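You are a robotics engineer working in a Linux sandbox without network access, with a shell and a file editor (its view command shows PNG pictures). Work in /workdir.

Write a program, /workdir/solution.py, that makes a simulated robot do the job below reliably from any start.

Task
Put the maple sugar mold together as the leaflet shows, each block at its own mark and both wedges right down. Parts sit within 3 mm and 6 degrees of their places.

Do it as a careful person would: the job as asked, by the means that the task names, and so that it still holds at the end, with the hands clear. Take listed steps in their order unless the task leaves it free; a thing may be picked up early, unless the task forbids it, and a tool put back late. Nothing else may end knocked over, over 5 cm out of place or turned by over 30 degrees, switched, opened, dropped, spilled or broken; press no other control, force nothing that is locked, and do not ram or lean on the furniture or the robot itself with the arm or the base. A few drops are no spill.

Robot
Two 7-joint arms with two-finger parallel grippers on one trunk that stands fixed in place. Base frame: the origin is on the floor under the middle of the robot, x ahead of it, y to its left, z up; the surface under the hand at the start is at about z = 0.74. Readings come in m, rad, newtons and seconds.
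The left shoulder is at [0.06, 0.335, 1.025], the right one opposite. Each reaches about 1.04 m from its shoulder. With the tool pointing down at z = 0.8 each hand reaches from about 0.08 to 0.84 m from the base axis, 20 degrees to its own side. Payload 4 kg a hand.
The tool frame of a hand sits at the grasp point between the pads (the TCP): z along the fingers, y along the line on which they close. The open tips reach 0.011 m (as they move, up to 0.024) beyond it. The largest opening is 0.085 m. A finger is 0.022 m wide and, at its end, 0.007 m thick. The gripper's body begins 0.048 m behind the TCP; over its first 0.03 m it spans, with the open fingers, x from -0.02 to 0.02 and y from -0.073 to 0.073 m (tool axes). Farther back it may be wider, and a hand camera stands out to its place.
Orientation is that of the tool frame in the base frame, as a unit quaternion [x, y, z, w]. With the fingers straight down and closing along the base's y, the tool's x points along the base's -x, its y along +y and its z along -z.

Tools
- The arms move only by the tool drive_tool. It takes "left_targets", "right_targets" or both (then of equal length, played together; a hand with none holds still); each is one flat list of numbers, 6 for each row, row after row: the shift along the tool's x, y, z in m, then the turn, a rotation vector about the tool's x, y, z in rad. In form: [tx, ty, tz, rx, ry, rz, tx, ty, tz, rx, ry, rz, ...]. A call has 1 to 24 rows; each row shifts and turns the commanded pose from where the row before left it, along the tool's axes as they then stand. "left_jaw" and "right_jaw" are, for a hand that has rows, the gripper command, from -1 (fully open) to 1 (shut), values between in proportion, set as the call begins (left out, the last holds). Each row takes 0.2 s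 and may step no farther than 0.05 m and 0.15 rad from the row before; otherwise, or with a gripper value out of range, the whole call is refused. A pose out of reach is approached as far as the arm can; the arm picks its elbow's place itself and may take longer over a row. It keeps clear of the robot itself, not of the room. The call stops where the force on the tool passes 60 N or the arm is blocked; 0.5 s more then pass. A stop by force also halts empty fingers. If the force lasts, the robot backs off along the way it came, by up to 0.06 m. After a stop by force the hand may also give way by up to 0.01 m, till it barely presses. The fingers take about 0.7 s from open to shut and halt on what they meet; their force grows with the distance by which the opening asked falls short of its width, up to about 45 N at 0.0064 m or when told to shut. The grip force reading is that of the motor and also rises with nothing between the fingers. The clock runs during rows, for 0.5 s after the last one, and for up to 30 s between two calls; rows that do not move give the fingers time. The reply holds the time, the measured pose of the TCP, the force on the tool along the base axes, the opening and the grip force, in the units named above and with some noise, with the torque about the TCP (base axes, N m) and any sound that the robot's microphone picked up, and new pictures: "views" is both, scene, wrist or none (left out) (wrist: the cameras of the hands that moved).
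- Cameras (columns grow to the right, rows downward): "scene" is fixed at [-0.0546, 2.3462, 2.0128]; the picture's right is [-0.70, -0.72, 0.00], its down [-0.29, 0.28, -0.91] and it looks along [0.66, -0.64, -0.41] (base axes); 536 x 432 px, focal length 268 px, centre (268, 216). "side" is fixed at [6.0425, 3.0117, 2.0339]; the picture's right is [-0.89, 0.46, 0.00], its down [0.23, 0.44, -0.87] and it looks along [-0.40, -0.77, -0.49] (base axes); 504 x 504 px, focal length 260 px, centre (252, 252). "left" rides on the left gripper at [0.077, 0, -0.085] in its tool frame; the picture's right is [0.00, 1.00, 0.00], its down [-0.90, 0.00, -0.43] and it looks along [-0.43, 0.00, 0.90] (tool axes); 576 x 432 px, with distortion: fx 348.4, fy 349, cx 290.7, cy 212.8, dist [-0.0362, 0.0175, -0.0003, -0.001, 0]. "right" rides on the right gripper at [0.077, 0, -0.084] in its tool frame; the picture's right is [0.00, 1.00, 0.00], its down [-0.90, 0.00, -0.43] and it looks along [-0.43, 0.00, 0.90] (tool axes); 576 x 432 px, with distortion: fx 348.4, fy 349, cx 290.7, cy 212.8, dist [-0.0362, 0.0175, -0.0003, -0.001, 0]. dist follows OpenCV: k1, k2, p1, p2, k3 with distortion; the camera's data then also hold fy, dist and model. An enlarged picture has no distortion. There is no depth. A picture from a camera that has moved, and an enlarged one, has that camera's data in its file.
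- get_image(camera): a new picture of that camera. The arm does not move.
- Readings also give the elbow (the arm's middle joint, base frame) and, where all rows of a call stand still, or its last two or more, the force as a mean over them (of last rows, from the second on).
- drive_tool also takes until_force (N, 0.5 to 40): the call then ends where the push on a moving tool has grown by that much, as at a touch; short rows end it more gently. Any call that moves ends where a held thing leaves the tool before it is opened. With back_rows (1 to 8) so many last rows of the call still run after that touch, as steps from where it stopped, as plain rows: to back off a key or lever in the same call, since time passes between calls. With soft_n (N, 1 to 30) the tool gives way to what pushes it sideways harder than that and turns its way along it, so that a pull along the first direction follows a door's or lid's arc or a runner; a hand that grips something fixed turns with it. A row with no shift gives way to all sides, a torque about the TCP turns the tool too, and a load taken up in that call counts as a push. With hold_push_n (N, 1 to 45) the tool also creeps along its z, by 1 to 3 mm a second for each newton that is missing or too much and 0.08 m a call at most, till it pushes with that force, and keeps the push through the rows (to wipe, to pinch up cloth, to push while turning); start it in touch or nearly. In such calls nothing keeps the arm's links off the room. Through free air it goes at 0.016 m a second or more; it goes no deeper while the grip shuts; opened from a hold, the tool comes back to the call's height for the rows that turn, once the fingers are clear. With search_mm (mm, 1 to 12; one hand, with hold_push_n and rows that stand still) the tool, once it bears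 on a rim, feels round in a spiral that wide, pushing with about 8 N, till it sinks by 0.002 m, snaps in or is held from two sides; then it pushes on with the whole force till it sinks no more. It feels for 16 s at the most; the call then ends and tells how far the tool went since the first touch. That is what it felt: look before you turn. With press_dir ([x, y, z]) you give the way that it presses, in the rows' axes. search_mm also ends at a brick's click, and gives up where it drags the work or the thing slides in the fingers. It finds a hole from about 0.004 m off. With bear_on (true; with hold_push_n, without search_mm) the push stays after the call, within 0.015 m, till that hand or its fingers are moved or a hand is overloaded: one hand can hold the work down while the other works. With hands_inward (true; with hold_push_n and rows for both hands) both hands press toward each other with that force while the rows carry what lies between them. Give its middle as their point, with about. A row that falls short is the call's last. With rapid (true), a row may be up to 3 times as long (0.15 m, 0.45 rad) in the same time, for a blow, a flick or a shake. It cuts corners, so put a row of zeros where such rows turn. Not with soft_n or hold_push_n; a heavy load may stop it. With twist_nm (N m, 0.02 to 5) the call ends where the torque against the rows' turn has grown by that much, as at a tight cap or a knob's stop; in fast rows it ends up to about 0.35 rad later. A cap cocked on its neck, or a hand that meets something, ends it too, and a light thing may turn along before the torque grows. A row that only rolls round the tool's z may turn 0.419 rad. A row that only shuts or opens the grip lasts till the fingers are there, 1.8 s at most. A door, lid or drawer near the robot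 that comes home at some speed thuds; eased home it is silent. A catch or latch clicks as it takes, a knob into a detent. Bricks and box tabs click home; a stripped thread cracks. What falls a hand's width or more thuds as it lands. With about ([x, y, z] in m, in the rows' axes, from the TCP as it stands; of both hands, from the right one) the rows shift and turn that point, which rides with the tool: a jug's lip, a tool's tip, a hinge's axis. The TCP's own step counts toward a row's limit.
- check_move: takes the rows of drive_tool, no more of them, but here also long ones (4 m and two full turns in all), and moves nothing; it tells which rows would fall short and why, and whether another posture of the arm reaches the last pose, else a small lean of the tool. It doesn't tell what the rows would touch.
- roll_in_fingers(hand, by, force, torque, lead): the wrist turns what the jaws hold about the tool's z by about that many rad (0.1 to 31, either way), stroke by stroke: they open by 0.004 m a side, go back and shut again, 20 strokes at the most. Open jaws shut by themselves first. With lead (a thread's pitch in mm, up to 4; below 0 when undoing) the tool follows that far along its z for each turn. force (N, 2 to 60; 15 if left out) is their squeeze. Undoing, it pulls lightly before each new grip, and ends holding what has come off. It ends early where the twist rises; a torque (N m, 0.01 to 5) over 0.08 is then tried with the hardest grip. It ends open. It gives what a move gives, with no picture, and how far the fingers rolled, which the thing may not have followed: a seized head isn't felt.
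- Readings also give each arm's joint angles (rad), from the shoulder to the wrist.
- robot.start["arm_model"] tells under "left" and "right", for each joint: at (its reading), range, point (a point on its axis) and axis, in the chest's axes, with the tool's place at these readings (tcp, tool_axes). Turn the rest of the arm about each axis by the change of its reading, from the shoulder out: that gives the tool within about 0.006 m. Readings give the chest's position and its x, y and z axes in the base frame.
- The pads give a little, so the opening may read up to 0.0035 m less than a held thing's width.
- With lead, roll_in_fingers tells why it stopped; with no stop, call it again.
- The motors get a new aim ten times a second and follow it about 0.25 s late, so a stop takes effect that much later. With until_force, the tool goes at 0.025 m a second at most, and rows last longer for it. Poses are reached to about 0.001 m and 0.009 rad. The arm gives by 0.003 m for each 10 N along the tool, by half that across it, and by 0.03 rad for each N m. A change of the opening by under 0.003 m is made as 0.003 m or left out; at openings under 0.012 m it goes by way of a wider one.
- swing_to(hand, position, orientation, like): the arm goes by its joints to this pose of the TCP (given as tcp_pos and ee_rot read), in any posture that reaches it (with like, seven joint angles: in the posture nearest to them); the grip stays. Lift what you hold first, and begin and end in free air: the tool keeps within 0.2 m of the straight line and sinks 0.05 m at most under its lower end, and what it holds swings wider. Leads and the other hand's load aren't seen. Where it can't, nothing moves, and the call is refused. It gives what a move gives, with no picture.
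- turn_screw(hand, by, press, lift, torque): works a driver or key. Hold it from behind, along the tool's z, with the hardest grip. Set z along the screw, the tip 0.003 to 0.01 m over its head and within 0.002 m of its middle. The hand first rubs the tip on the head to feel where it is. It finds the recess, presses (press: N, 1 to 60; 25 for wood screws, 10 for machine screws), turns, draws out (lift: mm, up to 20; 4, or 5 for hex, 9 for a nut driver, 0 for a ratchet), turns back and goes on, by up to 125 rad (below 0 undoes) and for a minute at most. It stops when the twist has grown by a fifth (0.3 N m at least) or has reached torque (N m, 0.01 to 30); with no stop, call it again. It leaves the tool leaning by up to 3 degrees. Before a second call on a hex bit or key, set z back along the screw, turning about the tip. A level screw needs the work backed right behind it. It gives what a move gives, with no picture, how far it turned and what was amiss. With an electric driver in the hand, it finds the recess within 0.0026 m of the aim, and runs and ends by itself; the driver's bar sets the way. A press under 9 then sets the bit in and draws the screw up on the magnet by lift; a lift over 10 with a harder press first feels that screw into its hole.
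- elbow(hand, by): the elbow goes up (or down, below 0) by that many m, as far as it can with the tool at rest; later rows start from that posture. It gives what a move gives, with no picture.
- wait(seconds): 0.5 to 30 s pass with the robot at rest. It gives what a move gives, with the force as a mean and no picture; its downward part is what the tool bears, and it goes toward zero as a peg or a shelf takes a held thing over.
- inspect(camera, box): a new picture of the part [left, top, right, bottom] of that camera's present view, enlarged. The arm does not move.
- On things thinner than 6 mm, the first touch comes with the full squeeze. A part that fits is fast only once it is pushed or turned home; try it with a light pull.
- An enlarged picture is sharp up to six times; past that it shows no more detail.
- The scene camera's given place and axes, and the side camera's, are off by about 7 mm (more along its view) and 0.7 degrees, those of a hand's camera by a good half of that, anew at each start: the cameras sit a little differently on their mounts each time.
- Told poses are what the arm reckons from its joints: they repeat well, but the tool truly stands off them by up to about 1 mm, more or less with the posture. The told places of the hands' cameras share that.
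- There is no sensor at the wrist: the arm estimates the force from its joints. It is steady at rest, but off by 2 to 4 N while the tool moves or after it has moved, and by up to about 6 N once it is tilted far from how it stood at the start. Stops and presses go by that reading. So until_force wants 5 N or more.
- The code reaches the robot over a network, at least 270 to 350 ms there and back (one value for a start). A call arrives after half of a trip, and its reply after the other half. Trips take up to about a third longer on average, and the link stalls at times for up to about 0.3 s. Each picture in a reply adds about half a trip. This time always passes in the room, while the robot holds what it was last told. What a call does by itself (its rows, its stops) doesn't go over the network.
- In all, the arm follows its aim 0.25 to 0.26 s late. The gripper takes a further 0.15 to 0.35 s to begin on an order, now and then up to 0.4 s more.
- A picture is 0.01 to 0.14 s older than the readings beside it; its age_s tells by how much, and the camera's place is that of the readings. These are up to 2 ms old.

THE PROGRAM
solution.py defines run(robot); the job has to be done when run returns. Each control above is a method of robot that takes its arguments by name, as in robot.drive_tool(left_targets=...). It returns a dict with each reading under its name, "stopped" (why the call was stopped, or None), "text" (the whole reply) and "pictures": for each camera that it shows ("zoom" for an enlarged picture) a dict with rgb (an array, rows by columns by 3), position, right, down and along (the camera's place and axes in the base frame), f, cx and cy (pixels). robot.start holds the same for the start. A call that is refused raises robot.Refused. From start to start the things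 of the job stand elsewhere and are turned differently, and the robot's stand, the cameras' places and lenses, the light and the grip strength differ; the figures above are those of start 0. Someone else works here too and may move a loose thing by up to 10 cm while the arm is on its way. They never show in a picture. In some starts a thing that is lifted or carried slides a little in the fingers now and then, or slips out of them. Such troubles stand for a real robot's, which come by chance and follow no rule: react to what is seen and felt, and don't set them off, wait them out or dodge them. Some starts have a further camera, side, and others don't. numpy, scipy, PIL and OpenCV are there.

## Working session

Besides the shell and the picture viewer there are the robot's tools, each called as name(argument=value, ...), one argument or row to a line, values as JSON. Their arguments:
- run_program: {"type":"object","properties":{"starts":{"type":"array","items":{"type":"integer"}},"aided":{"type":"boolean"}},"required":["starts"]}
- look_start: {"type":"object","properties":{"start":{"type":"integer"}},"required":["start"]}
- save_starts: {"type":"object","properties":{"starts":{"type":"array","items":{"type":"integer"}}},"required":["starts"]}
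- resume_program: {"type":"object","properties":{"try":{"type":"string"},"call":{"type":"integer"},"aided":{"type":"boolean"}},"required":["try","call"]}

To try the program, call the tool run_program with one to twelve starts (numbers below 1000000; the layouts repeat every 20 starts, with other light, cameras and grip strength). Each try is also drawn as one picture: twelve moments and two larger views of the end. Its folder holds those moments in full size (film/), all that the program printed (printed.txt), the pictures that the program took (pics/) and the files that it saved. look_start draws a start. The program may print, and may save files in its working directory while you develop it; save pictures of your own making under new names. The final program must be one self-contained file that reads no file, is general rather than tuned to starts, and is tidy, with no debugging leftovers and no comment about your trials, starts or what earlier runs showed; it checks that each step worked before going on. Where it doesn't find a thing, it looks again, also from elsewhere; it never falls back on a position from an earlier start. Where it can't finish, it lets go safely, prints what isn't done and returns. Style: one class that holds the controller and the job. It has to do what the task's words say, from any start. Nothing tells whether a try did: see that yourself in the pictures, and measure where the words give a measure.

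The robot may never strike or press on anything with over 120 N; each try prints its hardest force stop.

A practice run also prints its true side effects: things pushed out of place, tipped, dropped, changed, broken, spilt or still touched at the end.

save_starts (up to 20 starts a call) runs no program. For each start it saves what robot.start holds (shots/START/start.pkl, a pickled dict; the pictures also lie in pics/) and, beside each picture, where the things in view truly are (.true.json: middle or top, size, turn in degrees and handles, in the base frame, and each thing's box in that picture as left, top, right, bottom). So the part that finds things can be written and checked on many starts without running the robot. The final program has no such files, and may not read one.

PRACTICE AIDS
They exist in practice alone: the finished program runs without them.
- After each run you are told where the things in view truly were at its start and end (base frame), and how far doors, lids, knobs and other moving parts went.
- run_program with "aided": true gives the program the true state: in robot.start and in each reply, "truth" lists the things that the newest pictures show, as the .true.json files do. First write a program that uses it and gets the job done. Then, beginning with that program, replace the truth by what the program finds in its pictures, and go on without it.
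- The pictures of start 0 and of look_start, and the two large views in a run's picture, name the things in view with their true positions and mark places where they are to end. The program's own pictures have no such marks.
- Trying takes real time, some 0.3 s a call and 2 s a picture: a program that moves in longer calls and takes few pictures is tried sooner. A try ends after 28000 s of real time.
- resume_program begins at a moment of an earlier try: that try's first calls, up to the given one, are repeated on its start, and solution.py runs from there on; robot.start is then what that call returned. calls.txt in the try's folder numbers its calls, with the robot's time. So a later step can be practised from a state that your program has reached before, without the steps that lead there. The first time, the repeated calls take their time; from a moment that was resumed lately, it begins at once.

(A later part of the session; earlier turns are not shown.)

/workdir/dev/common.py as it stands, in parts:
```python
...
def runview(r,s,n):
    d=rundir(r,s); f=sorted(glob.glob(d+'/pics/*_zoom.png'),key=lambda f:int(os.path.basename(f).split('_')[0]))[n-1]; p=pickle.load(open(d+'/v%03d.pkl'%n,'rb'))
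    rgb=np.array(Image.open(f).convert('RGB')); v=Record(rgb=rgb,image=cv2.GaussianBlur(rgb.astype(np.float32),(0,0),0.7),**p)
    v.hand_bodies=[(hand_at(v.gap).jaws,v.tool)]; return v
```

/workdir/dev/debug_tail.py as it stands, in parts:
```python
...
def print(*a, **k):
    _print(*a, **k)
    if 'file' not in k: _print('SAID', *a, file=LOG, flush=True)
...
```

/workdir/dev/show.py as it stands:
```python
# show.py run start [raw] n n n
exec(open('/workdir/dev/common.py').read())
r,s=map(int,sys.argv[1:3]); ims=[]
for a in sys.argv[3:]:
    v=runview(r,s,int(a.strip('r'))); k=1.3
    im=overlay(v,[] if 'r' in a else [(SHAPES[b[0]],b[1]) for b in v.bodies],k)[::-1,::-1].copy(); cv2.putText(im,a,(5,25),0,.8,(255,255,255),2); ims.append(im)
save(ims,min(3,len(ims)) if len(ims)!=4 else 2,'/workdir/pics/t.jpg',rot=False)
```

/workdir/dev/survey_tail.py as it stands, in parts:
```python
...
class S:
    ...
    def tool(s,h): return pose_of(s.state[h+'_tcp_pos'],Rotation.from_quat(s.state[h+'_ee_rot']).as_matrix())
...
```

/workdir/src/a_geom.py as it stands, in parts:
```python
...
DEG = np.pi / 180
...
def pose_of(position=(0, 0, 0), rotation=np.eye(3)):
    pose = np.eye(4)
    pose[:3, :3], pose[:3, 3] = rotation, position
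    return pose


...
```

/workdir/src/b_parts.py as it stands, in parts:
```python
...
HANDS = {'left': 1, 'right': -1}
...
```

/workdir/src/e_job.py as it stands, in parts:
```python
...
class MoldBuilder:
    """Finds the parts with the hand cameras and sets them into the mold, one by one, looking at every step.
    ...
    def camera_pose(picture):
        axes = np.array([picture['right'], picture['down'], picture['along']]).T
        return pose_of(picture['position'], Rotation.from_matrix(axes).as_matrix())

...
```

```bash
cd /workdir && grep -n -E "CHOOSE|SEATED|SEARCH|offset|until_force|hold_push|stock" runs/010_start3/log.txt | cut -c1-330 | sed -e 's/the force on the tool changed by as much as was asked; the commanded pose.*/TOUCH/'
```

```text
23:stock 28s missing {} table 0.7373
40:CHOOSE base left None cost 1.08 of 600 tip [-87.    3.5  39.5] w 64 open 78 part 74 lean 0 0.5s
49:  drive t80 l 8 err [ 0.65  0.13 -0.29  0.08 -0.29  0.09] F [-0.3 -0.7  0.8] gap 79.2 q7 -0.4 {'until_force': 9}  
58:CHOOSE heart right heart block cost 0.96 of 1134 tip [0.  0.  4.5] w 54 open 76 part 64 lean 0 0.8s
67:  drive t107 r 8 err [-0.69  0.8  -0.33  0.2  -0.02  0.15] F [ 0.1 -3.7  2. ] gap 76.3 q7 -0.1 {'until_force': 9}  
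76:   offset [ 0.4   2.29 25.4 ] [ 0.6   2.42 25.65]
81:   offset [-0.52  0.38 11.27] [-0.32  0.52 11.6 ]
83:  drive t122 r 6 err [ 0.54 -0.13  0.57 -0.23 -0.1  -0.1 ] F [-3.1 -3.3  3.4] gap 53.6 q7 1.4 {'until_force': 8}  
87:   offset [ 0.47  0.32 -0.64] [ 0.53  0.35 -0.45]
93:SEATED heart block [ 0.33  0.25 -1.01] [ 0.36  0.33 -0.77]
94:CHOOSE star right star block cost 0.96 of 704 tip [0.  0.  4.5] w 54 open 68 part 64 lean 0 0.1s
103:  drive t137 r 8 err [-0.44 -0.29 -0.19  0.21  0.04  0.16] F [-1.6 -3.   1.9] gap 68.8 q7 1.1 {'until_force': 9}  
112:   offset [ 0.43  0.31 23.69] [ 0.51  0.39 24.05]
117:   offset [ 0.65  0.25 10.49] [ 0.69  0.35 10.76]
119:  drive t151 r 6 err [ 0.59 -0.53  0.23  0.09 -0.09  0.08] F [-0.3 -3.2  1.4] gap 53.6 q7 1.6 {'until_force': 8}  
123:   offset [ 1.    0.13 -0.85] [ 1.07  0.24 -0.5 ]
129:SEATED star block [ 0.88  0.14 -1.29] [ 0.98  0.24 -1.12]
130:CHOOSE tree right tree block cost 1.14 of 360 tip [6.  0.  4.5] w 54 open 76 part 64 lean 0 0.1s
139:  drive t166 r 8 err [-0.57 -0.57 -1.24  0.18  0.26 -0.34] F [-1.7 -2.8 -0.4] gap 76.3 q7 0.7 {'until_force': 9}  
148:   offset [ 0.39  0.37 61.03] [ 0.48  0.42 61.15]
153:   offset [ 1.69 -0.27 47.65] [ 1.85 -0.18 47.85]
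155:  drive t183 r 19 err [-0.65  0.25  0.53  0.19  0.1   0.19] F [-1.7 -1.6 -0.1] gap 53.6 q7 1.3 {'until_force': 8}  
159:   offset [ 1.42  0.17 11.12] [ 1.63  0.29 11.82]
161:  drive t187 r 6 err [-0.1  -0.26  4.91 -0.3  -0.21  0.14] F [-2.1 -1.9  1.7] gap 53.6 q7 1.3 {'until_force': 8} stopped in row 6 (right hand): TOUCH
165:   offset [ 0.59 -0.05  3.21] [0.71 0.03 3.81]
166:  drive t190 r 1 err [ 0.2  -0.4  -5.3  -0.23  0.63  0.  ] F [-2.1 -2.   0.4] gap 53.6 q7 1.3 {'hold_push_n': 10, 'search_mm': 2.5, 'press_dir': [0.009294221584622902, -0.011714752233771192, 0.9998881847612949]} stopped in row 1 (right hand): it sank and bears again, or is held from two sides; the commanded pose is now the m
167:   SEARCH t: 190.2 | left_tcp_pos: [0.3798, 0.4501, 1.0194] | left_ee_rot: [-0.564, 0.826, 0.001, 0.001] | left_wrist_force: [-0.6, -0.5, 1.4] | left_mean force: [-0.16, -0.69, 0.8] | left_ft_torque: [0.01, -0.11, -0.16] | left_finger_gap: 0.0745 | left_grasp_force: 0.0 | left_joint angles: [-1.314, 0.304, -1.208, 1.801, 0.3
171:   offset [ 0.62 -0.78 -1.6 ] [ 0.65 -0.56 -0.95]
177:SEATED tree block [ 0.39 -0.46 -1.46] [ 0.45 -0.29 -0.93]
179:CHOOSE side left marked-edge side cost 0.66 of 2400 tip [-12.    0.   21.5] w 18 open 40 part 28 lean 0 0.7s
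188:  drive t210 l 8 err [-0.11  0.37 -0.05  0.06 -0.13 -0.21] F [-0.7 -0.1  2.2] gap 40.3 q7 0.8 {'until_force': 9}  
197:   offset [ 2.   -0.75 63.47] [ 2.07 -0.33 64.04]
202:   offset [ 1.36  1.63 48.86] [ 1.41  2.11 48.94]
204:  drive t224 l 14 err [0.04 0.13 0.4  0.04 0.07 0.01] F [ 0.2 -0.4 -0.3] gap 18.0 q7 -0.7 {'until_force': 8}  
208:   offset [ 1.35 -0.3  21.33] [ 1.52  0.94 21.89]
210:  drive t228 l 11 err [ 0.42  0.49 17.65 -0.25 -0.26  0.42] F [-1.5 -0.6  1.9] gap 18.0 q7 -0.7 {'until_force': 8} stopped in row 5 (left hand): TOUCH
214:   offset [ 1.48 -1.01 15.75] [ 2.21  2.92 18.37]
215:  drive t235 l 1 err [ -0.8   -1.6  -15.8    0.04   0.82  -1.16] F [-0.5  0.   0.7] gap 18.0 q7 -0.6 {'hold_push_n': 10, 'search_mm': 2.5, 'press_dir': [0.0011570140713789664, 0.025428927367284918, 0.9996759629857007]} stopped in row 1 (left hand): it sank and bears again, or is held from two sides; the commanded pose is now
216:   SEARCH t: 234.6 | left_tcp_pos: [0.4479, -0.0423, 0.8005] | left_ee_rot: [0.98, -0.197, -0.006, -0.011] | left_wrist_force: [-0.5, 0.0, 0.7] | left_mean force: [-0.96, 0.49, 6.12] | left_ft_torque: [-0.09, -0.3, -0.16] | left_finger_gap: 0.018 | left_grasp_force: 42.0 | left_joint angles: [0.571, 0.85, -0.354, 1.456, 0.34
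220:   offset [ 0.86 -1.69 -0.35] [ 1.06 -1.07  0.99]
226:SEATED marked-edge side [ 0.94 -1.5   0.14] [ 1.04 -0.88  0.88]
227:CHOOSE side left plain-edge side cost 0.51 of 600 tip [ 0.   0.  21.5] w 18 open 40 part 28 lean 0 0.1s
236:  drive t250 l 8 err [-0.44  0.04  0.23 -0.01  0.09  0.14] F [ 0.3 -0.6  1.7] gap 40.0 q7 0.9 {'until_force': 9}  
245:   offset [ 1.26  2.95 62.65] [ 1.44  5.12 62.87]
250:   offset [ 0.78  2.97 49.1 ] [ 0.94  3.97 49.66]
252:  drive t264 l 14 err [-0.   -0.1   0.28 -0.07 -0.14  0.26] F [0.8 0.5 0.1] gap 18.0 q7 -0.5 {'until_force': 8}  
256:   offset [ 0.13  2.09 20.12] [ 0.62  4.53 22.19]
258:  drive t268 l 11 err [-0.24  0.02 17.24 -0.13  0.16  0.05] F [-0.5 -0.6  1.6] gap 18.0 q7 -0.5 {'until_force': 8} stopped in row 6 (left hand): TOUCH
262:   offset [ 0.36  2.89 15.73] [ 0.55  3.29 16.82]
263:  drive t274 l 1 err [-2.5  -3.3  -5.1   1.06  1.77 -0.35] F [1.7 0.2 2. ] gap 18.0 q7 -0.4 {'hold_push_n': 10, 'search_mm': 2.5, 'press_dir': [-0.002887343783607108, -0.007691653041784842, 0.9999662502901588]} stopped in row 1 (left hand): it sank and bears again, or is held from two sides; the commanded pose is now the mea
264:   SEARCH t: 274.0 | left_tcp_pos: [0.4868, 0.0226, 0.8132] | left_ee_rot: [0.98, -0.2, -0.016, -0.001] | left_wrist_force: [1.7, 0.2, 2.0] | left_mean force: [-0.52, 0.7, 7.56] | left_ft_torque: [0.04, 0.56, -0.1] | left_finger_gap: 0.018 | left_grasp_force: 41.6 | left_joint angles: [0.415, 0.812, -0.349, 1.484, 0.3, 0.93,
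268:   offset [-0.03 -0.91  4.46] [ 2.76  4.1  17.23]
273:   offset [ 0.6   1.81 20.32] [ 1.12  3.71 22.68]
275:  drive t280 l 11 err [ 0.11  0.24 16.65  0.38  0.07  0.1 ] F [ 0.  -0.8  0.8] gap 18.0 q7 -0.5 {'until_force': 8} stopped in row 6 (left hand): TOUCH
279:   offset [ 0.86  3.14 15.77] [ 1.08  3.79 16.92]
280:  drive t287 l 1 err [-3.8  -3.3  -4.7  -0.48  1.14 -0.37] F [ 0.3 -0.4  4. ] gap 18.0 q7 -0.5 {'hold_push_n': 10, 'search_mm': 2.5, 'press_dir': [-0.013405190721514965, -0.001928288569589271, 0.9999082870768263]} stopped in row 1 (left hand): it sank and bears again, or is held from two sides; the commanded pose is now the 
281:   SEARCH t: 286.6 | left_tcp_pos: [0.4822, 0.022, 0.813] | left_ee_rot: [0.981, -0.192, -0.002, 0.008] | left_wrist_force: [0.3, -0.4, 4.0] | left_mean force: [-0.01, 0.09, 6.9] | left_ft_torque: [0.06, 0.36, -0.4] | left_finger_gap: 0.018 | left_grasp_force: 41.6 | left_joint angles: [0.417, 0.785, -0.34, 1.539, 0.295, 0.8
285:   offset [ 0.6  -0.53  7.65] [ 2.36  4.08 16.04]
290:   offset [ 0.14  3.38 18.92] [ 0.74  4.07 22.31]
292:  drive t292 l 11 err [ 0.31  0.03 17.41 -0.06  0.04 -0.02] F [-1.2  1.9  3.1] gap 18.0 q7 -0.5 {'until_force': 8} stopped in row 6 (left hand): TOUCH
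296:   offset [ 0.91  3.01 15.73] [ 1.18  3.65 17.08]
297:  drive t299 l 1 err [-2.9  -1.5  -7.4   0.99  2.72 -0.57] F [-1.6  0.3  3.6] gap 18.0 q7 -0.5 {'hold_push_n': 10, 'search_mm': 2.5, 'press_dir': [-0.04304974413069215, -0.0033092709376521317, 0.9990674493026701]} stopped in row 1 (left hand): it sank and bears again, or is held from two sides; the commanded pose is now the 
298:   SEARCH t: 298.7 | left_tcp_pos: [0.4786, 0.022, 0.8102] | left_ee_rot: [0.982, -0.191, -0.004, 0.002] | left_wrist_force: [-1.6, 0.3, 3.6] | left_mean force: [-0.7, 0.7, 7.0] | left_ft_torque: [0.08, -0.06, -0.14] | left_finger_gap: 0.018 | left_grasp_force: 41.8 | left_joint angles: [0.435, 0.789, -0.326, 1.543, 0.295, 0
302:   offset [-0.2  -0.09 -0.69] [ 3.92  5.49 17.89]
307:   offset [ 0.31  2.3  21.  ] [ 0.69  2.59 23.09]
309:  drive t304 l 11 err [ 0.12 -0.45 17.2   0.3   0.14  0.01] F [ 0.5 -1.1 -0.1] gap 18.0 q7 -0.5 {'until_force': 8} stopped in row 6 (left hand): TOUCH
313:   offset [ 0.84  2.29 15.82] [ 1.05  2.77 16.96]
314:  drive t312 l 1 err [ -1.6   -3.9  -16.1   -0.33  -1.11   0.23] F [0.5 1.  1. ] gap 18.0 q7 -0.6 {'hold_push_n': 10, 'search_mm': 2.5, 'press_dir': [-0.06204070350850751, 8.25882247144754e-06, 0.9980736200501253]} stopped in row 1 (left hand): it sank and bears again, or is held from two sides; the commanded pose is now the
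315:   SEARCH t: 311.8 | left_tcp_pos: [0.4749, 0.0191, 0.8011] | left_ee_rot: [0.983, -0.178, 0.04, 0.006] | left_wrist_force: [0.5, 1.0, 1.0] | left_mean force: [-1.34, 0.78, 6.53] | left_ft_torque: [-0.25, -0.12, -0.17] | left_finger_gap: 0.018 | left_grasp_force: 41.6 | left_joint angles: [0.485, 0.752, -0.272, 1.653, 0.33, 
319:   offset [ 0.47 -1.06 -0.34] [ 0.53 -0.32 -0.26]
325:SEATED plain-edge side [ 0.37 -1.18 -0.27] [ 0.45 -0.23 -0.1 ]
327:CHOOSE divider right divider after the tree cost 0.83 of 5400 tip [ 0.   0.  36.5] w 8 open 30 part 18 lean 3 0.6s
336:  drive t333 r 8 err [ 0.35 -0.8   0.22  0.25 -0.03  0.21] F [-0.9 -1.4  1.5] gap 30.2 q7 -0.0 {'until_force': 9}  
347:   offset [-0.26  2.36 61.9 ] [ 0.53  2.41 61.96]
354:   offset [ 0.49  0.49 47.41] [ 0.6   0.69 47.63]
356:  drive t351 r 25 err [ 0.61  0.4   4.46  0.32 -0.27 -0.15] F [-1.6 -1.6  3.7] gap 7.9 q7 -0.0 {'until_force': 8} stopped in row 24 (right hand): TOUCH
362:   offset [0.35 2.76 3.67] [0.68 3.42 4.36]
363:  drive t369 r 1 err [-0.6  -1.6  -0.4  -0.09 -0.48 -0.42] F [ 2.8 -0.9 11.7] gap 7.9 q7 -0.0 {'hold_push_n': 10, 'search_mm': 2.5, 'press_dir': [-0.008768325012946106, -0.0030842950509555765, 0.9999568008671703]}  
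364:   SEARCH t: 369.4 | left_tcp_pos: [0.3807, 0.45, 1.0188] | left_ee_rot: [-0.566, 0.825, 0.0, -0.002] | left_wrist_force: [-0.4, -0.3, 0.7] | left_mean force: [-0.37, -0.26, 0.54] | left_ft_torque: [-0.12, -0.19, -0.21] | left_finger_gap: 0.0281 | left_grasp_force: 0.1 | left_joint angles: [-1.379, 0.628, -1.635, 1.792, 0.63
370:   offset [-0.87  1.6   2.79] [1.25 3.35 4.63]
378:   offset [ 1.35  4.48 48.67] [ 2.51  4.92 49.03]
380:  drive t377 r 25 err [-0.05  0.52 48.51  0.   -0.24 -0.08] F [ 0.9 -3.3  2.2] gap 7.9 q7 0.1 {'until_force': 8} stopped in row 4 (right hand): TOUCH
386:   offset [ 0.47  0.91 46.96] [ 1.01  1.01 47.13]
387:  drive t399 r 1 err [ -2.2    2.8  -43.4   -0.16   0.02  -0.83] F [-3.7 -8.3  7.4] gap 7.9 q7 0.0 {'hold_push_n': 10, 'search_mm': 2.5, 'press_dir': [0.014299501912143577, -0.0058892826090550495, 0.9998804131472]}  
388:   SEARCH t: 399.1 | left_tcp_pos: [0.3806, 0.4499, 1.0189] | left_ee_rot: [-0.566, 0.825, 0.0, -0.002] | left_wrist_force: [-0.3, -0.1, 0.4] | left_mean force: [-0.53, -0.16, 0.27] | left_ft_torque: [-0.2, -0.23, -0.15] | left_finger_gap: 0.0281 | left_grasp_force: 0.1 | left_joint angles: [-1.379, 0.628, -1.635, 1.792, 0.6
394:   offset [0.2  3.7  2.79] [0.82 4.74 3.87]
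402:   offset [ 0.46  1.31 49.77] [ 0.94  1.38 49.91]
404:  drive t410 r 25 err [-0.51  1.5  10.12  0.23 -0.45 -0.04] F [-0.8  1.3  1.7] gap 7.9 q7 0.1 {'until_force': 8} stopped in row 21 (right hand): TOUCH
410:   offset [-0.4   2.86  9.63] [ 0.06  3.41 10.22]
411:  drive t429 r 1 err [ 0.5   3.1  -6.3  -0.32  0.05 -0.16] F [-3.9 -4.5  7.2] gap 7.9 q7 0.1 {'hold_push_n': 10, 'search_mm': 2.5, 'press_dir': [0.02640480698201295, -0.007017345231361732, 0.9996267018413156]}  
412:   SEARCH t: 428.9 | left_tcp_pos: [0.3806, 0.4499, 1.0189] | left_ee_rot: [-0.566, 0.825, 0.0, -0.002] | left_wrist_force: [-0.6, -0.3, 0.3] | left_mean force: [-0.17, 0.21, 0.45] | left_ft_torque: [-0.1, -0.22, -0.09] | left_finger_gap: 0.0281 | left_grasp_force: 0.1 | left_joint angles: [-1.379, 0.628, -1.635, 1.792, 0.63
418:   offset [-0.15  4.03  3.02] [0.21 5.17 4.23]
426:   offset [ 0.12  1.95 46.33] [ 0.55  2.24 46.66]
429:  drive t441 r 25 err [ 0.7   0.77  5.71  0.36 -0.1   0.23] F [-0.5 -1.8  3. ] gap 7.9 q7 0.1 {'until_force': 8} stopped in row 24 (right hand): TOUCH
435:   offset [0.41 3.37 4.08] [0.96 3.86 4.62]
436:  drive t460 r 1 err [-3.   -2.2  -0.3  -0.39 -0.3  -1.8 ] F [ 2.1 -5.7 10.3] gap 7.9 q7 0.1 {'hold_push_n': 10, 'search_mm': 2.5, 'press_dir': [0.04558241442354436, 0.0031852216175763098, 0.9989555034427543]}  
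437:   SEARCH t: 459.7 | left_tcp_pos: [0.3806, 0.4499, 1.0189] | left_ee_rot: [-0.566, 0.825, 0.0, -0.002] | left_wrist_force: [-0.3, -0.8, 0.4] | left_mean force: [-0.25, -0.4, 0.07] | left_ft_torque: [0.08, -0.07, -0.13] | left_finger_gap: 0.0281 | left_grasp_force: 0.1 | left_joint angles: [-1.379, 0.628, -1.635, 1.792, 0.63
443:   offset [-0.9   2.86  3.3 ] [0.47 4.13 4.57]
```

```bash
cd /workdir && sed -n '190,278p;319,362p' runs/010_start3/log.txt | grep -v SEARCH | cut -c1-130; python dev/show.py 10 3 44 45 46 56 57 58
```

```text
  drive t213 l 2 err [ 0.7   0.1   0.2   0.    0.   -0.16] F [-0.6 -0.4 -0.1] gap 18.0 q7 0.8   
  pic 39 left
    fit side 0.88 154 [-1.4  -1.47  0.67 -0.33  0.21  0.01]
  drive t217 l 12 err [ 0.21 -0.75  0.35  0.06  0.04  0.14] F [ 0.4  0.7 -2.1] gap 18.0 q7 -0.6   
  pic 40 left
    fit side 0.90 155 [ 0.11 -0.38  0.35 -0.55  0.14 -0.13]
    fit mold 0.87 719 [ 0.13  1.81 -0.31 -0.02  0.1  -0.16]
   offset [ 2.   -0.75 63.47] [ 2.07 -0.33 64.04]
  drive t219 l 2 err [ 1.19 -0.02  0.24 -0.02  0.    0.06] F [-1.3 -0.4  0.4] gap 18.0 q7 -0.6   
  pic 41 left
    fit side 0.91 155 [-0.03 -0.1   0.04 -0.12  0.06 -0.  ]
    fit mold 0.86 647 [-0.06 -0.22  0.12 -0.05  0.08  0.06]
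   offset [ 1.36  1.63 48.86] [ 1.41  2.11 48.94]
  drive t221 l 1 err [ 0.78  0.32  0.6  -0.09 -0.02  0.  ] F [-1.4 -0.2  0.2] gap 18.0 q7 -0.6   
  drive t224 l 14 err [0.04 0.13 0.4  0.04 0.07 0.01] F [ 0.2 -0.4 -0.3] gap 18.0 q7 -0.7 {'until_force': 8}  
  pic 42 left
    fit side 0.88 155 [ 0.14 -0.14  0.15 -0.13 -0.07  0.02]
    fit mold 0.82 587 [ 0.03  1.32  0.29 -0.11  0.07 -0.28]
   offset [ 1.35 -0.3  21.33] [ 1.52  0.94 21.89]
  drive t226 l 1 err [ 0.1  -0.59  0.75 -0.21 -0.03  0.54] F [-1.  -1.3 -1.1] gap 18.0 q7 -0.7   
  drive t228 l 11 err [ 0.42  0.49 17.65 -0.25 -0.26  0.42] F [-1.5 -0.6  1.9] gap 18.0 q7 -0.7 {'until_force': 8} stopped in row 
  pic 43 left
    fit side 0.85 154 [ 0.06 -0.03  0.   -0.04 -0.1   0.01]
    fit mold 0.83 580 [ 0.36  1.47 -0.23 -0.08  0.07 -0.51]
   offset [ 1.48 -1.01 15.75] [ 2.21  2.92 18.37]
  drive t235 l 1 err [ -0.8   -1.6  -15.8    0.04   0.82  -1.16] F [-0.5  0.   0.7] gap 18.0 q7 -0.6 {'hold_push_n': 10, 'search_m
  pic 44 left
    fit side 0.89 154 [-0.99  0.03 -0.6  -0.44  0.24  0.07]
    fit mold 0.83 547 [-0.65  0.14  0.04 -0.08  0.07 -0.18]
   offset [ 0.86 -1.69 -0.35] [ 1.06 -1.07  0.99]
  drive t237 l 1 err [ 0.    0.    0.1   0.11 -0.02 -0.  ] F [-0.3 -0.5  0.3] gap 28.1 q7 -0.6   
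  drive t239 l 5 err [ 0.09  0.47  0.01 -0.13 -0.09 -0.  ] F [-1.3  0.1  0.5] gap 28.1 q7 -0.6   
  pic 45 left
    fit mold 0.79 1141 [ 0.42  0.46 -0.78 -0.11  0.01 -0.09]
    fit side 0.93 313 [ 0.15  0.16  0.19 -0.   -0.13  0.01]
SEATED marked-edge side [ 0.94 -1.5   0.14] [ 1.04 -0.88  0.88]
CHOOSE side left plain-edge side cost 0.51 of 600 tip [ 0.   0.  21.5] w 18 open 40 part 28 lean 0 0.1s
  drive t243 l 11 err [-0.09  0.32  0.47  0.02 -0.19  0.05] F [-1.5  0.1  0.6] gap 40.0 q7 0.9   
  pic 46 left
    fit side 0.90 365 [ 0.85  0.93 -0.42  0.05 -0.03 -0.04]
    fit side 0.90 365 [ 0.88  0.95 -0.47  0.07 -0.08 -0.03]
  drive t245 l 4 err [-0.33 -0.26  0.19 -0.04 -0.    0.09] F [-1.3  0.   0.9] gap 40.0 q7 0.9   
  pic 47 left
    fit side 0.82 270 [-0.06 -0.23  0.46 -0.03 -0.09 -0.05]
  drive t247 l 1 err [-0.2   0.05 -0.17 -0.01 -0.07  0.14] F [-1.4 -0.2  1. ] gap 40.0 q7 0.9   
  drive t250 l 8 err [-0.44  0.04  0.23 -0.01  0.09  0.14] F [ 0.3 -0.6  1.7] gap 40.0 q7 0.9 {'until_force': 9}  
  drive t251 l 1 err [-0.06  0.03  0.58 -0.   -0.09  0.11] F [ 0.1 -0.3  1.8] gap 18.0 q7 0.9   
  drive t252 l 2 err [0.7 0.4 1.2 0.  0.  0. ] F [-1.4 -0.2 -0.3] gap 18.0 q7 0.9   
  pic 48 left
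    fit side 0.91 155 [-0.81 -0.9  -0.01 -0.19 -0.77  0.24]
  drive t256 l 11 err [ 0.1  -0.15  0.69  0.   -0.06 -0.4 ] F [-0.6  0.9 -0.4] gap 18.0 q7 -0.4   
  pic 49 left
    fit side 0.91 158 [ 0.16  0.08  0.09 -0.07  0.01 -0.17]
    fit mold 0.74 939 [-0.32 -0.37  0.44  0.    0.03  0.4 ]
   offset [ 1.26  2.95 62.65] [ 1.44  5.12 62.87]
  drive t258 l 2 err [ 0.18 -0.25  0.15 -0.04  0.03  0.09] F [-1.6 -0.1  1.5] gap 18.0 q7 -0.4   
  pic 50 left
    fit side 0.93 156 [ 0.04 -0.02  0.03 -0.01 -0.05  0.  ]
    fit mold 0.71 893 [ 0.13  0.07  0.2   0.    0.01 -0.17]
   offset [ 0.78  2.97 49.1 ] [ 0.94  3.97 49.66]
  drive t260 l 1 err [ 0.01 -0.08 -0.02 -0.05 -0.03  0.26] F [-1.  -0.7  1.9] gap 18.0 q7 -0.5   
  drive t264 l 14 err [-0.   -0.1   0.28 -0.07 -0.14  0.26] F [0.8 0.5 0.1] gap 18.0 q7 -0.5 {'until_force': 8}  
  pic 51 left
    fit side 0.90 162 [-0.8   0.2  -0.61  0.04  0.63  0.09]
    fit mold 0.68 769 [-0.24  0.29 -0.09  0.03 -0.01 -0.17]
   offset [ 0.13  2.09 20.12] [ 0.62  4.53 22.19]
  drive t265 l 1 err [-0.33  0.14  0.84 -0.15  0.05  0.05] F [ 0.4  0.8 -0.2] gap 18.0 q7 -0.5   
  drive t268 l 11 err [-0.24  0.02 17.24 -0.13  0.16  0.05] F [-0.5 -0.6  1.6] gap 18.0 q7 -0.5 {'until_force': 8} stopped in row 
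  pic 52 left
    fit side 0.90 162 [-0.03 -0.1   0.03 -0.07  0.1  -0.  ]
    fit mold 0.67 733 [ 0.14 -0.12 -0.26  0.04 -0.01  0.01]
   offset [ 0.36  2.89 15.73] [ 0.55  3.29 16.82]
  drive t274 l 1 err [-2.5  -3.3  -5.1   1.06  1.77 -0.35] F [1.7 0.2 2. ] gap 18.0 q7 -0.4 {'hold_push_n': 10, 'search_mm': 2.5, 
  pic 53 left
    fit side 0.87 161 [-0.12  0.02  0.23  0.19  0.38 -0.03]
    fit mold 0.61 699 [-3.19 -1.45  0.86  0.02 -0.05  0.63]
   offset [-0.03 -0.91  4.46] [ 2.76  4.1  17.23]
  drive t276 l 2 err [-0.03 -0.05 -0.45  0.07  0.2  -0.03] F [-1.3 -0.4 -0.1] gap 18.0 q7 -0.5   
  pic 54 left
    fit side 0.90 160 [-0.15  0.23 -0.08  0.27  0.11 -0.04]
    fit mold 0.69 763 [ 0.21  0.44 -0.49  0.02 -0.    0.2 ]
   offset [ 0.6   1.81 20.32] [ 1.12  3.71 22.68]
  drive t278 l 1 err [-0.16 -0.51  0.45  0.36 -0.04  0.21] F [-0.3  0.8 -0.4] gap 18.0 q7 -0.5   
  drive t280 l 11 err [ 0.11  0.24 16.65  0.38  0.07  0.1 ] F [ 0.  -0.8  0.8] gap 18.0 q7 -0.5 {'until_force': 8} stopped in row 
  pic 55 left
    fit side 0.91 160 [ 0.06 -0.15  0.11 -0.16  0.03 -0.  ]
    fit mold 0.67 736 [-0.15 -0.01 -0.34  0.02 -0.01 -0.06]
   offset [ 0.47 -1.06 -0.34] [ 0.53 -0.32 -0.26]
  drive t314 l 1 err [ 0.3 -0.2  0.1  0.   0.   0. ] F [-1.5 -0.9  0.7] gap 28.1 q7 -0.6   
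  drive t316 l 5 err [ 0.25 -0.16  0.4  -0.11  0.02 -0.  ] F [-1.  -0.1  0.4] gap 28.1 q7 -0.5   
  pic 63 left
    fit mold 0.82 1321 [ 0.1   0.15 -0.5  -0.04 -0.02 -0.08]
    fit side 0.94 352 [-0.09 -0.04  0.12 -0.12  0.    0.02]
SEATED plain-edge side [ 0.37 -1.18 -0.27] [ 0.45 -0.23 -0.1 ]
  drive t322 l 14 err [ 0.8   0.3  -1.4  -0.13  0.19  0.15] F [-1.2  0.5  2.4] gap 28.1 q7 1.6   
CHOOSE divider right divider after the tree cost 0.83 of 5400 tip [ 0.   0.  36.5] w 8 open 30 part 18 lean 3 0.6s
  drive t327 r 17 err [ 0.42  0.65  0.26  0.19  0.1  -0.01] F [-2.1 -2.   1.5] gap 30.2 q7 -0.0   
  pic 64 right
    fit divider 0.85 168 [ 1.47 -0.74  0.99  0.42  0.22 -0.49]
    fit divider 0.86 168 [ 1.76 -0.72  1.23  0.44  0.06 -0.5 ]
  drive t329 r 4 err [ 0.65  0.24  0.17 -0.25  0.03  0.14] F [-0.8 -1.3  1.3] gap 30.2 q7 -0.0   
  pic 65 right
    fit divider 0.87 169 [ 1.09  1.09  0.82  1.22 -0.28 -0.16]
  drive t331 r 1 err [ 0.55  0.15  0.43 -0.2  -0.49 -0.25] F [-1.3 -1.5  1. ] gap 30.2 q7 -0.0   
  drive t333 r 8 err [ 0.35 -0.8   0.22  0.25 -0.03  0.21] F [-0.9 -1.4  1.5] gap 30.2 q7 -0.0 {'until_force': 9}  
  drive t335 r 1 err [ 0.28 -0.44  0.58  0.09 -0.03  0.17] F [-1.2 -1.3  1.5] gap 7.9 q7 -0.0   
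  drive t336 r 3 err [0.  0.2 0.4 0.  0.  0. ] F [-0.3  0.  -0.4] gap 7.9 q7 -0.0   
  pic 66 right
    fit divider 0.86 150 [ 0.5  -0.1   0.39  0.31 -0.18 -0.11]
  drive t341 r 16 err [-0.18  0.09 -1.07  0.33 -0.31  0.1 ] F [-3.1 -0.8 -0.2] gap 7.9 q7 0.1   
  pic 67 right
    fit divider 0.83 155 [ 0.   -0.67 -0.47 -0.4  -0.09  0.21]
    fit mold 0.71 1920 [ 0.02 -1.91 -0.38  0.03 -0.05  0.06]
    fit side 0.92 587 [-0.04  0.61 -0.02 -0.04 -0.07 -0.15]
    fit side 0.84 421 [-0.31  0.06  0.09  0.   -0.01 -0.04]
   offset [-0.26  2.36 61.9 ] [ 0.53  2.41 61.96]
  drive t343 r 2 err [ 0.16  0.72 -0.66 -0.08  0.09 -0.06] F [-3.1 -0.7  0.7] gap 7.9 q7 0.0   
  pic 68 right
    fit divider 0.85 159 [-0.12 -0.22 -0.16 -0.12  0.06 -0.01]
    fit mold 0.75 1774 [-0.07  0.49  0.57 -0.02 -0.06  0.06]
    fit side 0.93 535 [-0.11  0.08 -0.05 -0.02 -0.03  0.01]
    fit side 0.83 378 [-0.11  0.06  0.06 -0.01 -0.01  0.01]
   offset [ 0.49  0.49 47.41] [ 0.6   0.69 47.63]
  drive t345 r 1 err [ 0.66 -0.37  0.16 -0.1   0.14 -0.05] F [-2.3 -0.9  0.1] gap 7.9 q7 0.0   
  drive t351 r 25 err [ 0.61  0.4   4.46  0.32 -0.27 -0.15] F [-1.6 -1.6  3.7] gap 7.9 q7 -0.0 {'until_force': 8} stopped in row 2
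  pic 69 right
    fit divider 0.83 93 [-0.05  0.4   0.27  0.26  0.11  0.03]
    fit mold 0.72 1265 [-0.38 -0.94 -0.26 -0.01  0.04  0.06]
    fit side 0.94 282 [-0.44 -0.42 -0.21 -0.    0.03  0.14]
    fit side 0.78 266 [ 0.2  -0.05 -0.05 -0.01 -0.01  0.04]
   offset [0.35 2.76 3.67] [0.68 3.42 4.36]
```

```bash
cd /workdir && cat > dev/t.py <<'E'
exec(open('/workdir/dev/common.py').read())
K6 = np.array([1e3] * 3 + [1 / DEG] * 3)
for n in (14,19,30,38,39,40,41,42,43,45,50,52,63,68,69):
    v=runview(10,3,n)
    B={k:p for k,p,s in v.bodies}
    print(n,v.hand,'base',B['base'][:3,3]*1e3,Rotation.from_matrix(B['base'][:3,:3]).as_euler('ZYX',True),'tool',v.tool[:3,3]*1e3)
E
python dev/t.py; grep -n "left_tcp_pos" runs/010_start3/calls.txt | head -3; sed -n 100,112p runs/010_start3/calls.txt | cut -c1-250; ls runs/010_start3/pics | head -5
```

```text
14 right base [475.86 -17.84 737.22] [-21.79  -0.05   0.55] tool [ 573.31 -317.1   843.61]
19 right base [474.52 -18.95 737.24] [-21.66  -0.16   0.59] tool [475.24 -15.62 779.84]
30 right base [473.99 -18.26 736.54] [-21.58  -0.18   0.51] tool [ 466.32 -461.11  772.63]
38 left base [473.87 -18.29 737.32] [-21.65  -0.26   0.62] tool [553.71 222.32 822.61]
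39 left base [473.87 -18.29 737.32] [-21.65  -0.26   0.62] tool [553.63 222.   805.48]
40 left base [474.   -16.48 737.01] [-21.81  -0.17   0.56] tool [449.91 -43.54 862.99]
41 left base [473.93 -16.7  737.13] [-21.76  -0.11   0.49] tool [450.39 -41.24 848.33]
42 left base [473.97 -15.38 737.42] [-22.04  -0.09   0.36] tool [449.84 -40.93 821.23]
43 left base [474.32 -13.92 737.19] [-22.55  -0.06   0.26] tool [450.5  -38.77 816.44]
45 left base [474.09 -13.32 736.45] [-22.81  -0.05   0.05] tool [448.77 -41.3  860.61]
50 left base [473.91 -13.62 737.09] [-22.59  -0.01   0.04] tool [491.18  28.05 850.9 ]
52 left base [473.81 -13.45 736.74] [-22.75  -0.     0.11] tool [491.07  27.82 818.07]
63 left base [463.93 -17.65 737.13] [-20.73  -0.02   0.16] tool [476.56  20.42 860.99]
68 right base [463.88 -19.07 737.32] [-20.62  -0.11   0.2 ] tool [438.42  -5.48 864.67]
69 right base [463.5  -20.01 737.05] [-20.56  -0.08   0.18] tool [438.7   -4.76 820.53]
100 194.7 s inspect
101 200.0 s drive_tool
102 200.4 s check_move
103 203.7 s drive_tool
104 204.1 s inspect
105 206.1 s drive_tool
106 206.5 s inspect
107 207.9 s drive_tool
108 210.4 s drive_tool
109 212.0 s drive_tool
110 213.4 s drive_tool
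111 213.7 s inspect
112 217.1 s drive_tool
000_left.json
000_left.png
000_right.json
000_right.png
000_scene.json
```

```bash
cd /workdir && cat > dev/t.py <<'E'
exec(open('/workdir/dev/common.py').read())
for n in (44,53):
    v=runview(10,3,n)
    print(n,v.hand,'tool',v.tool[:3,3]*1e3, Rotation.from_matrix(v.tool[:3,:3]).as_quat().round(4).tolist(), v.centre, v.focal)
E
python dev/t.py; cat runs/010_start3/pics/000_left.json; echo;  cat runs/010_start3/pics/000_right.json; echo; ls runs/010_start3/pics | grep zoom.json | head -3; cat runs/010_start3/pics/$(ls runs/010_start3/pics | grep zoom.json | sort -n | sed -n 44p)
```

```text
44 left tool [449.47 -40.27 800.57] [0.9803, -0.1972, -0.0053, -0.0113] [289.2 214.3] 341.8
53 left tool [488.42  24.43 813.31] [0.9795, -0.2007, -0.0162, -0.0017] [289.2 214.3] 341.8
{"position": [0.4579, 0.1008, 1.068], "right": [-0.0009, 1.0, 0.0003], "down": [0.9028, 0.0007, 0.43], "along": [0.43, 0.0007, -0.9028], "f": 348.4, "cx": 290.7, "cy": 212.8, "fy": 349.0, "dist": [-0.0362, 0.0175, -0.0003, -0.001, 0], "model": "radial", "age_s": 0.107}
{"position": [0.3895, -0.2791, 1.1582], "right": [-0.0005, 1.0, 0.0001], "down": [0.9026, 0.0004, 0.4304], "along": [0.4304, 0.0003, -0.9026], "f": 348.4, "cx": 290.7, "cy": 212.8, "fy": 349.0, "dist": [-0.0362, 0.0175, -0.0003, -0.001, 0], "model": "radial", "age_s": 0.1}
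003_zoom.json
006_zoom.json
009_zoom.json
{"position": [0.5199, -0.0728, 0.8832], "right": [-0.3859, -0.9223, -0.0198], "down": [-0.8303, 0.3379, 0.4432], "along": [-0.4021, 0.1874, -0.8962], "f": 341.8, "cx": 289.7, "cy": 214.8, "age_s": 0.111}
```

```bash
cd /workdir && cat > dev/t.py <<'E'
exec(open('/workdir/dev/common.py').read())
for s in range(0,20):
    S=pickle.load(open(f'shots/{s}/start.pkl','rb'))
    out=[]
    for h in HANDS:
        T=pose_of(S[h+'_tcp_pos'],Rotation.from_quat(S[h+'_ee_rot']).as_matrix())
        M=inverse(T)@MoldBuilder.camera_pose(S['pictures'][h])
        out.append(np.r_[M[:3,3]*1e3,Rotation.from_matrix(M[:3,:3]).as_euler('ZXY',True)])
    print(s,*out)
print(S['text'][:1500]); print(S.keys())
E
python dev/t.py
```

```text
0 [ 78.2    0.64 -83.8   89.96 -25.47  -0.08] [ 77.2    0.4  -83.1   89.91 -25.45  -0.04]
1 [ 77.8    0.13 -84.    89.92 -25.5    0.01] [ 77.13   0.1  -83.65  89.9  -25.52  -0.05]
2 [ 77.9    0.1  -84.    90.03 -25.47   0.02] [ 76.8   -0.05 -83.7   89.97 -25.46   0.04]
3 [ 76.3    1.1  -83.8   89.96 -25.47   0.02] [ 76.5   -0.1  -83.5   89.97 -25.49   0.01]
4 [ 78.1   -0.3  -84.1   89.99 -25.58  -0.12] [ 77.2    0.22 -83.4   90.02 -25.62  -0.15]
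5 [ 75.7    0.05 -83.9   90.01 -25.52   0.06] [ 76.6   -0.43 -83.5   89.97 -25.56  -0.  ]
6 [ 75.77   0.68 -83.55  90.02 -25.52   0.03] [ 76.33  -0.15 -82.95  90.12 -25.53   0.16]
7 [ 78.1   -0.4  -83.5   90.08 -25.48   0.  ] [ 77.13   0.25 -83.35  90.01 -25.45  -0.  ]
8 [ 75.9    0.73 -83.8   89.97 -25.49  -0.08] [ 76.23   0.4  -83.45  89.98 -25.4   -0.17]
9 [ 76.07   0.53 -83.85  90.05 -25.56   0.09] [ 76.13   0.   -83.75  90.01 -25.44   0.02]
10 [ 77.7   -1.12 -83.9   89.91 -25.49  -0.05] [ 77.3    0.05 -83.6   89.89 -25.49  -0.07]
11 [ 75.77   0.6  -83.85  90.02 -25.5    0.03] [ 76.4    0.4  -83.6   90.05 -25.44  -0.02]
12 [ 75.1   -0.3  -83.9   89.96 -25.52  -0.08] [ 76.9   -0.4  -83.3   90.   -25.5   -0.08]
13 [ 75.8    0.8  -83.8   90.03 -25.54  -0.03] [ 76.4    0.   -83.4   90.04 -25.6    0.02]
14 [ 77.7   -1.2  -83.5   89.98 -25.47  -0.06] [ 77.13  -0.13 -83.35  90.01 -25.42  -0.02]
15 [ 76.3    1.4  -83.7   90.06 -25.44   0.06] [ 76.27  -0.07 -83.11  90.04 -25.42   0.1 ]
16 [ 76.     1.15 -84.    90.01 -25.51  -0.11] [ 76.33  -0.1  -83.55  89.97 -25.45  -0.04]
17 [ 77.1   -0.98 -84.    89.97 -25.41  -0.08] [ 77.23  -0.5  -83.45  89.93 -25.38  -0.04]
18 [ 77.4    1.2  -83.8   90.01 -25.46   0.01] [ 76.7    0.3  -83.5   89.94 -25.43  -0.02]
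19 [ 77.3    0.8  -83.    90.   -25.54   0.01] [ 76.7    0.3  -83.2   90.02 -25.54   0.01]
t: 0.0
left_tcp_pos: [0.521, 0.1542, 1.0192]
left_ee_rot: [0.0, 1.0, 0.0, 0.0]
left_wrist_force: [0.0, 0.0, 0.0]
left_ft_torque: [0.0, 0.0, 0.0]
left_finger_gap: 0.0852
left_grasp_force: 0.0
left_joint angles: [-0.056, 0.562, -0.73, 1.325, 0.37, 1.389, 2.482]
left_elbow: [0.28, 0.3489, 1.3831]
right_tcp_pos: [0.4631, -0.2847, 1.0353]
right_ee_rot: [0.0, 1.0, 0.0, 0.0]
right_wrist_force: [0.0, 0.0, 0.0]
right_ft_torque: [0.0, 0.0, 0.0]
right_finger_gap: 0.0852
right_grasp_force: 0.1
right_joint angles: [-0.728, 0.656, -1.47, 1.578, 0.654, 1.503, 2.375]
right_elbow: [0.24, -0.5061, 1.3619]
chest position: [-0.0, -0.0, 1.0249]
chest axes: [[1.0, -0.0002, 0.0], [0.0002, 1.0, 0.0], [0.0, 0.0, 1.0]]
head pan, tilt: [-0.035, 0.833]
dict_keys(['stopped', 'text', 't', 'left_tcp_pos', 'left_ee_rot', 'left_wrist_force', 'left_ft_torque', 'left_finger_gap', 'left_grasp_force', 'left_joint angles', 'left_elbow', 'right_tcp_pos', 'right_ee_rot', 'right_wrist_force', 'right_ft_torque', 'right_finger_gap', 'right_grasp_force', 'right_joint angles', 'right_elbow', 'chest position', 'chest axes', 'head pan, tilt', 'pictures', 'arm_model'])
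```

```bash
cd /workdir && python dev/show.py 10 3 64 65 66 67 68 69
```

```text
(no output)
```

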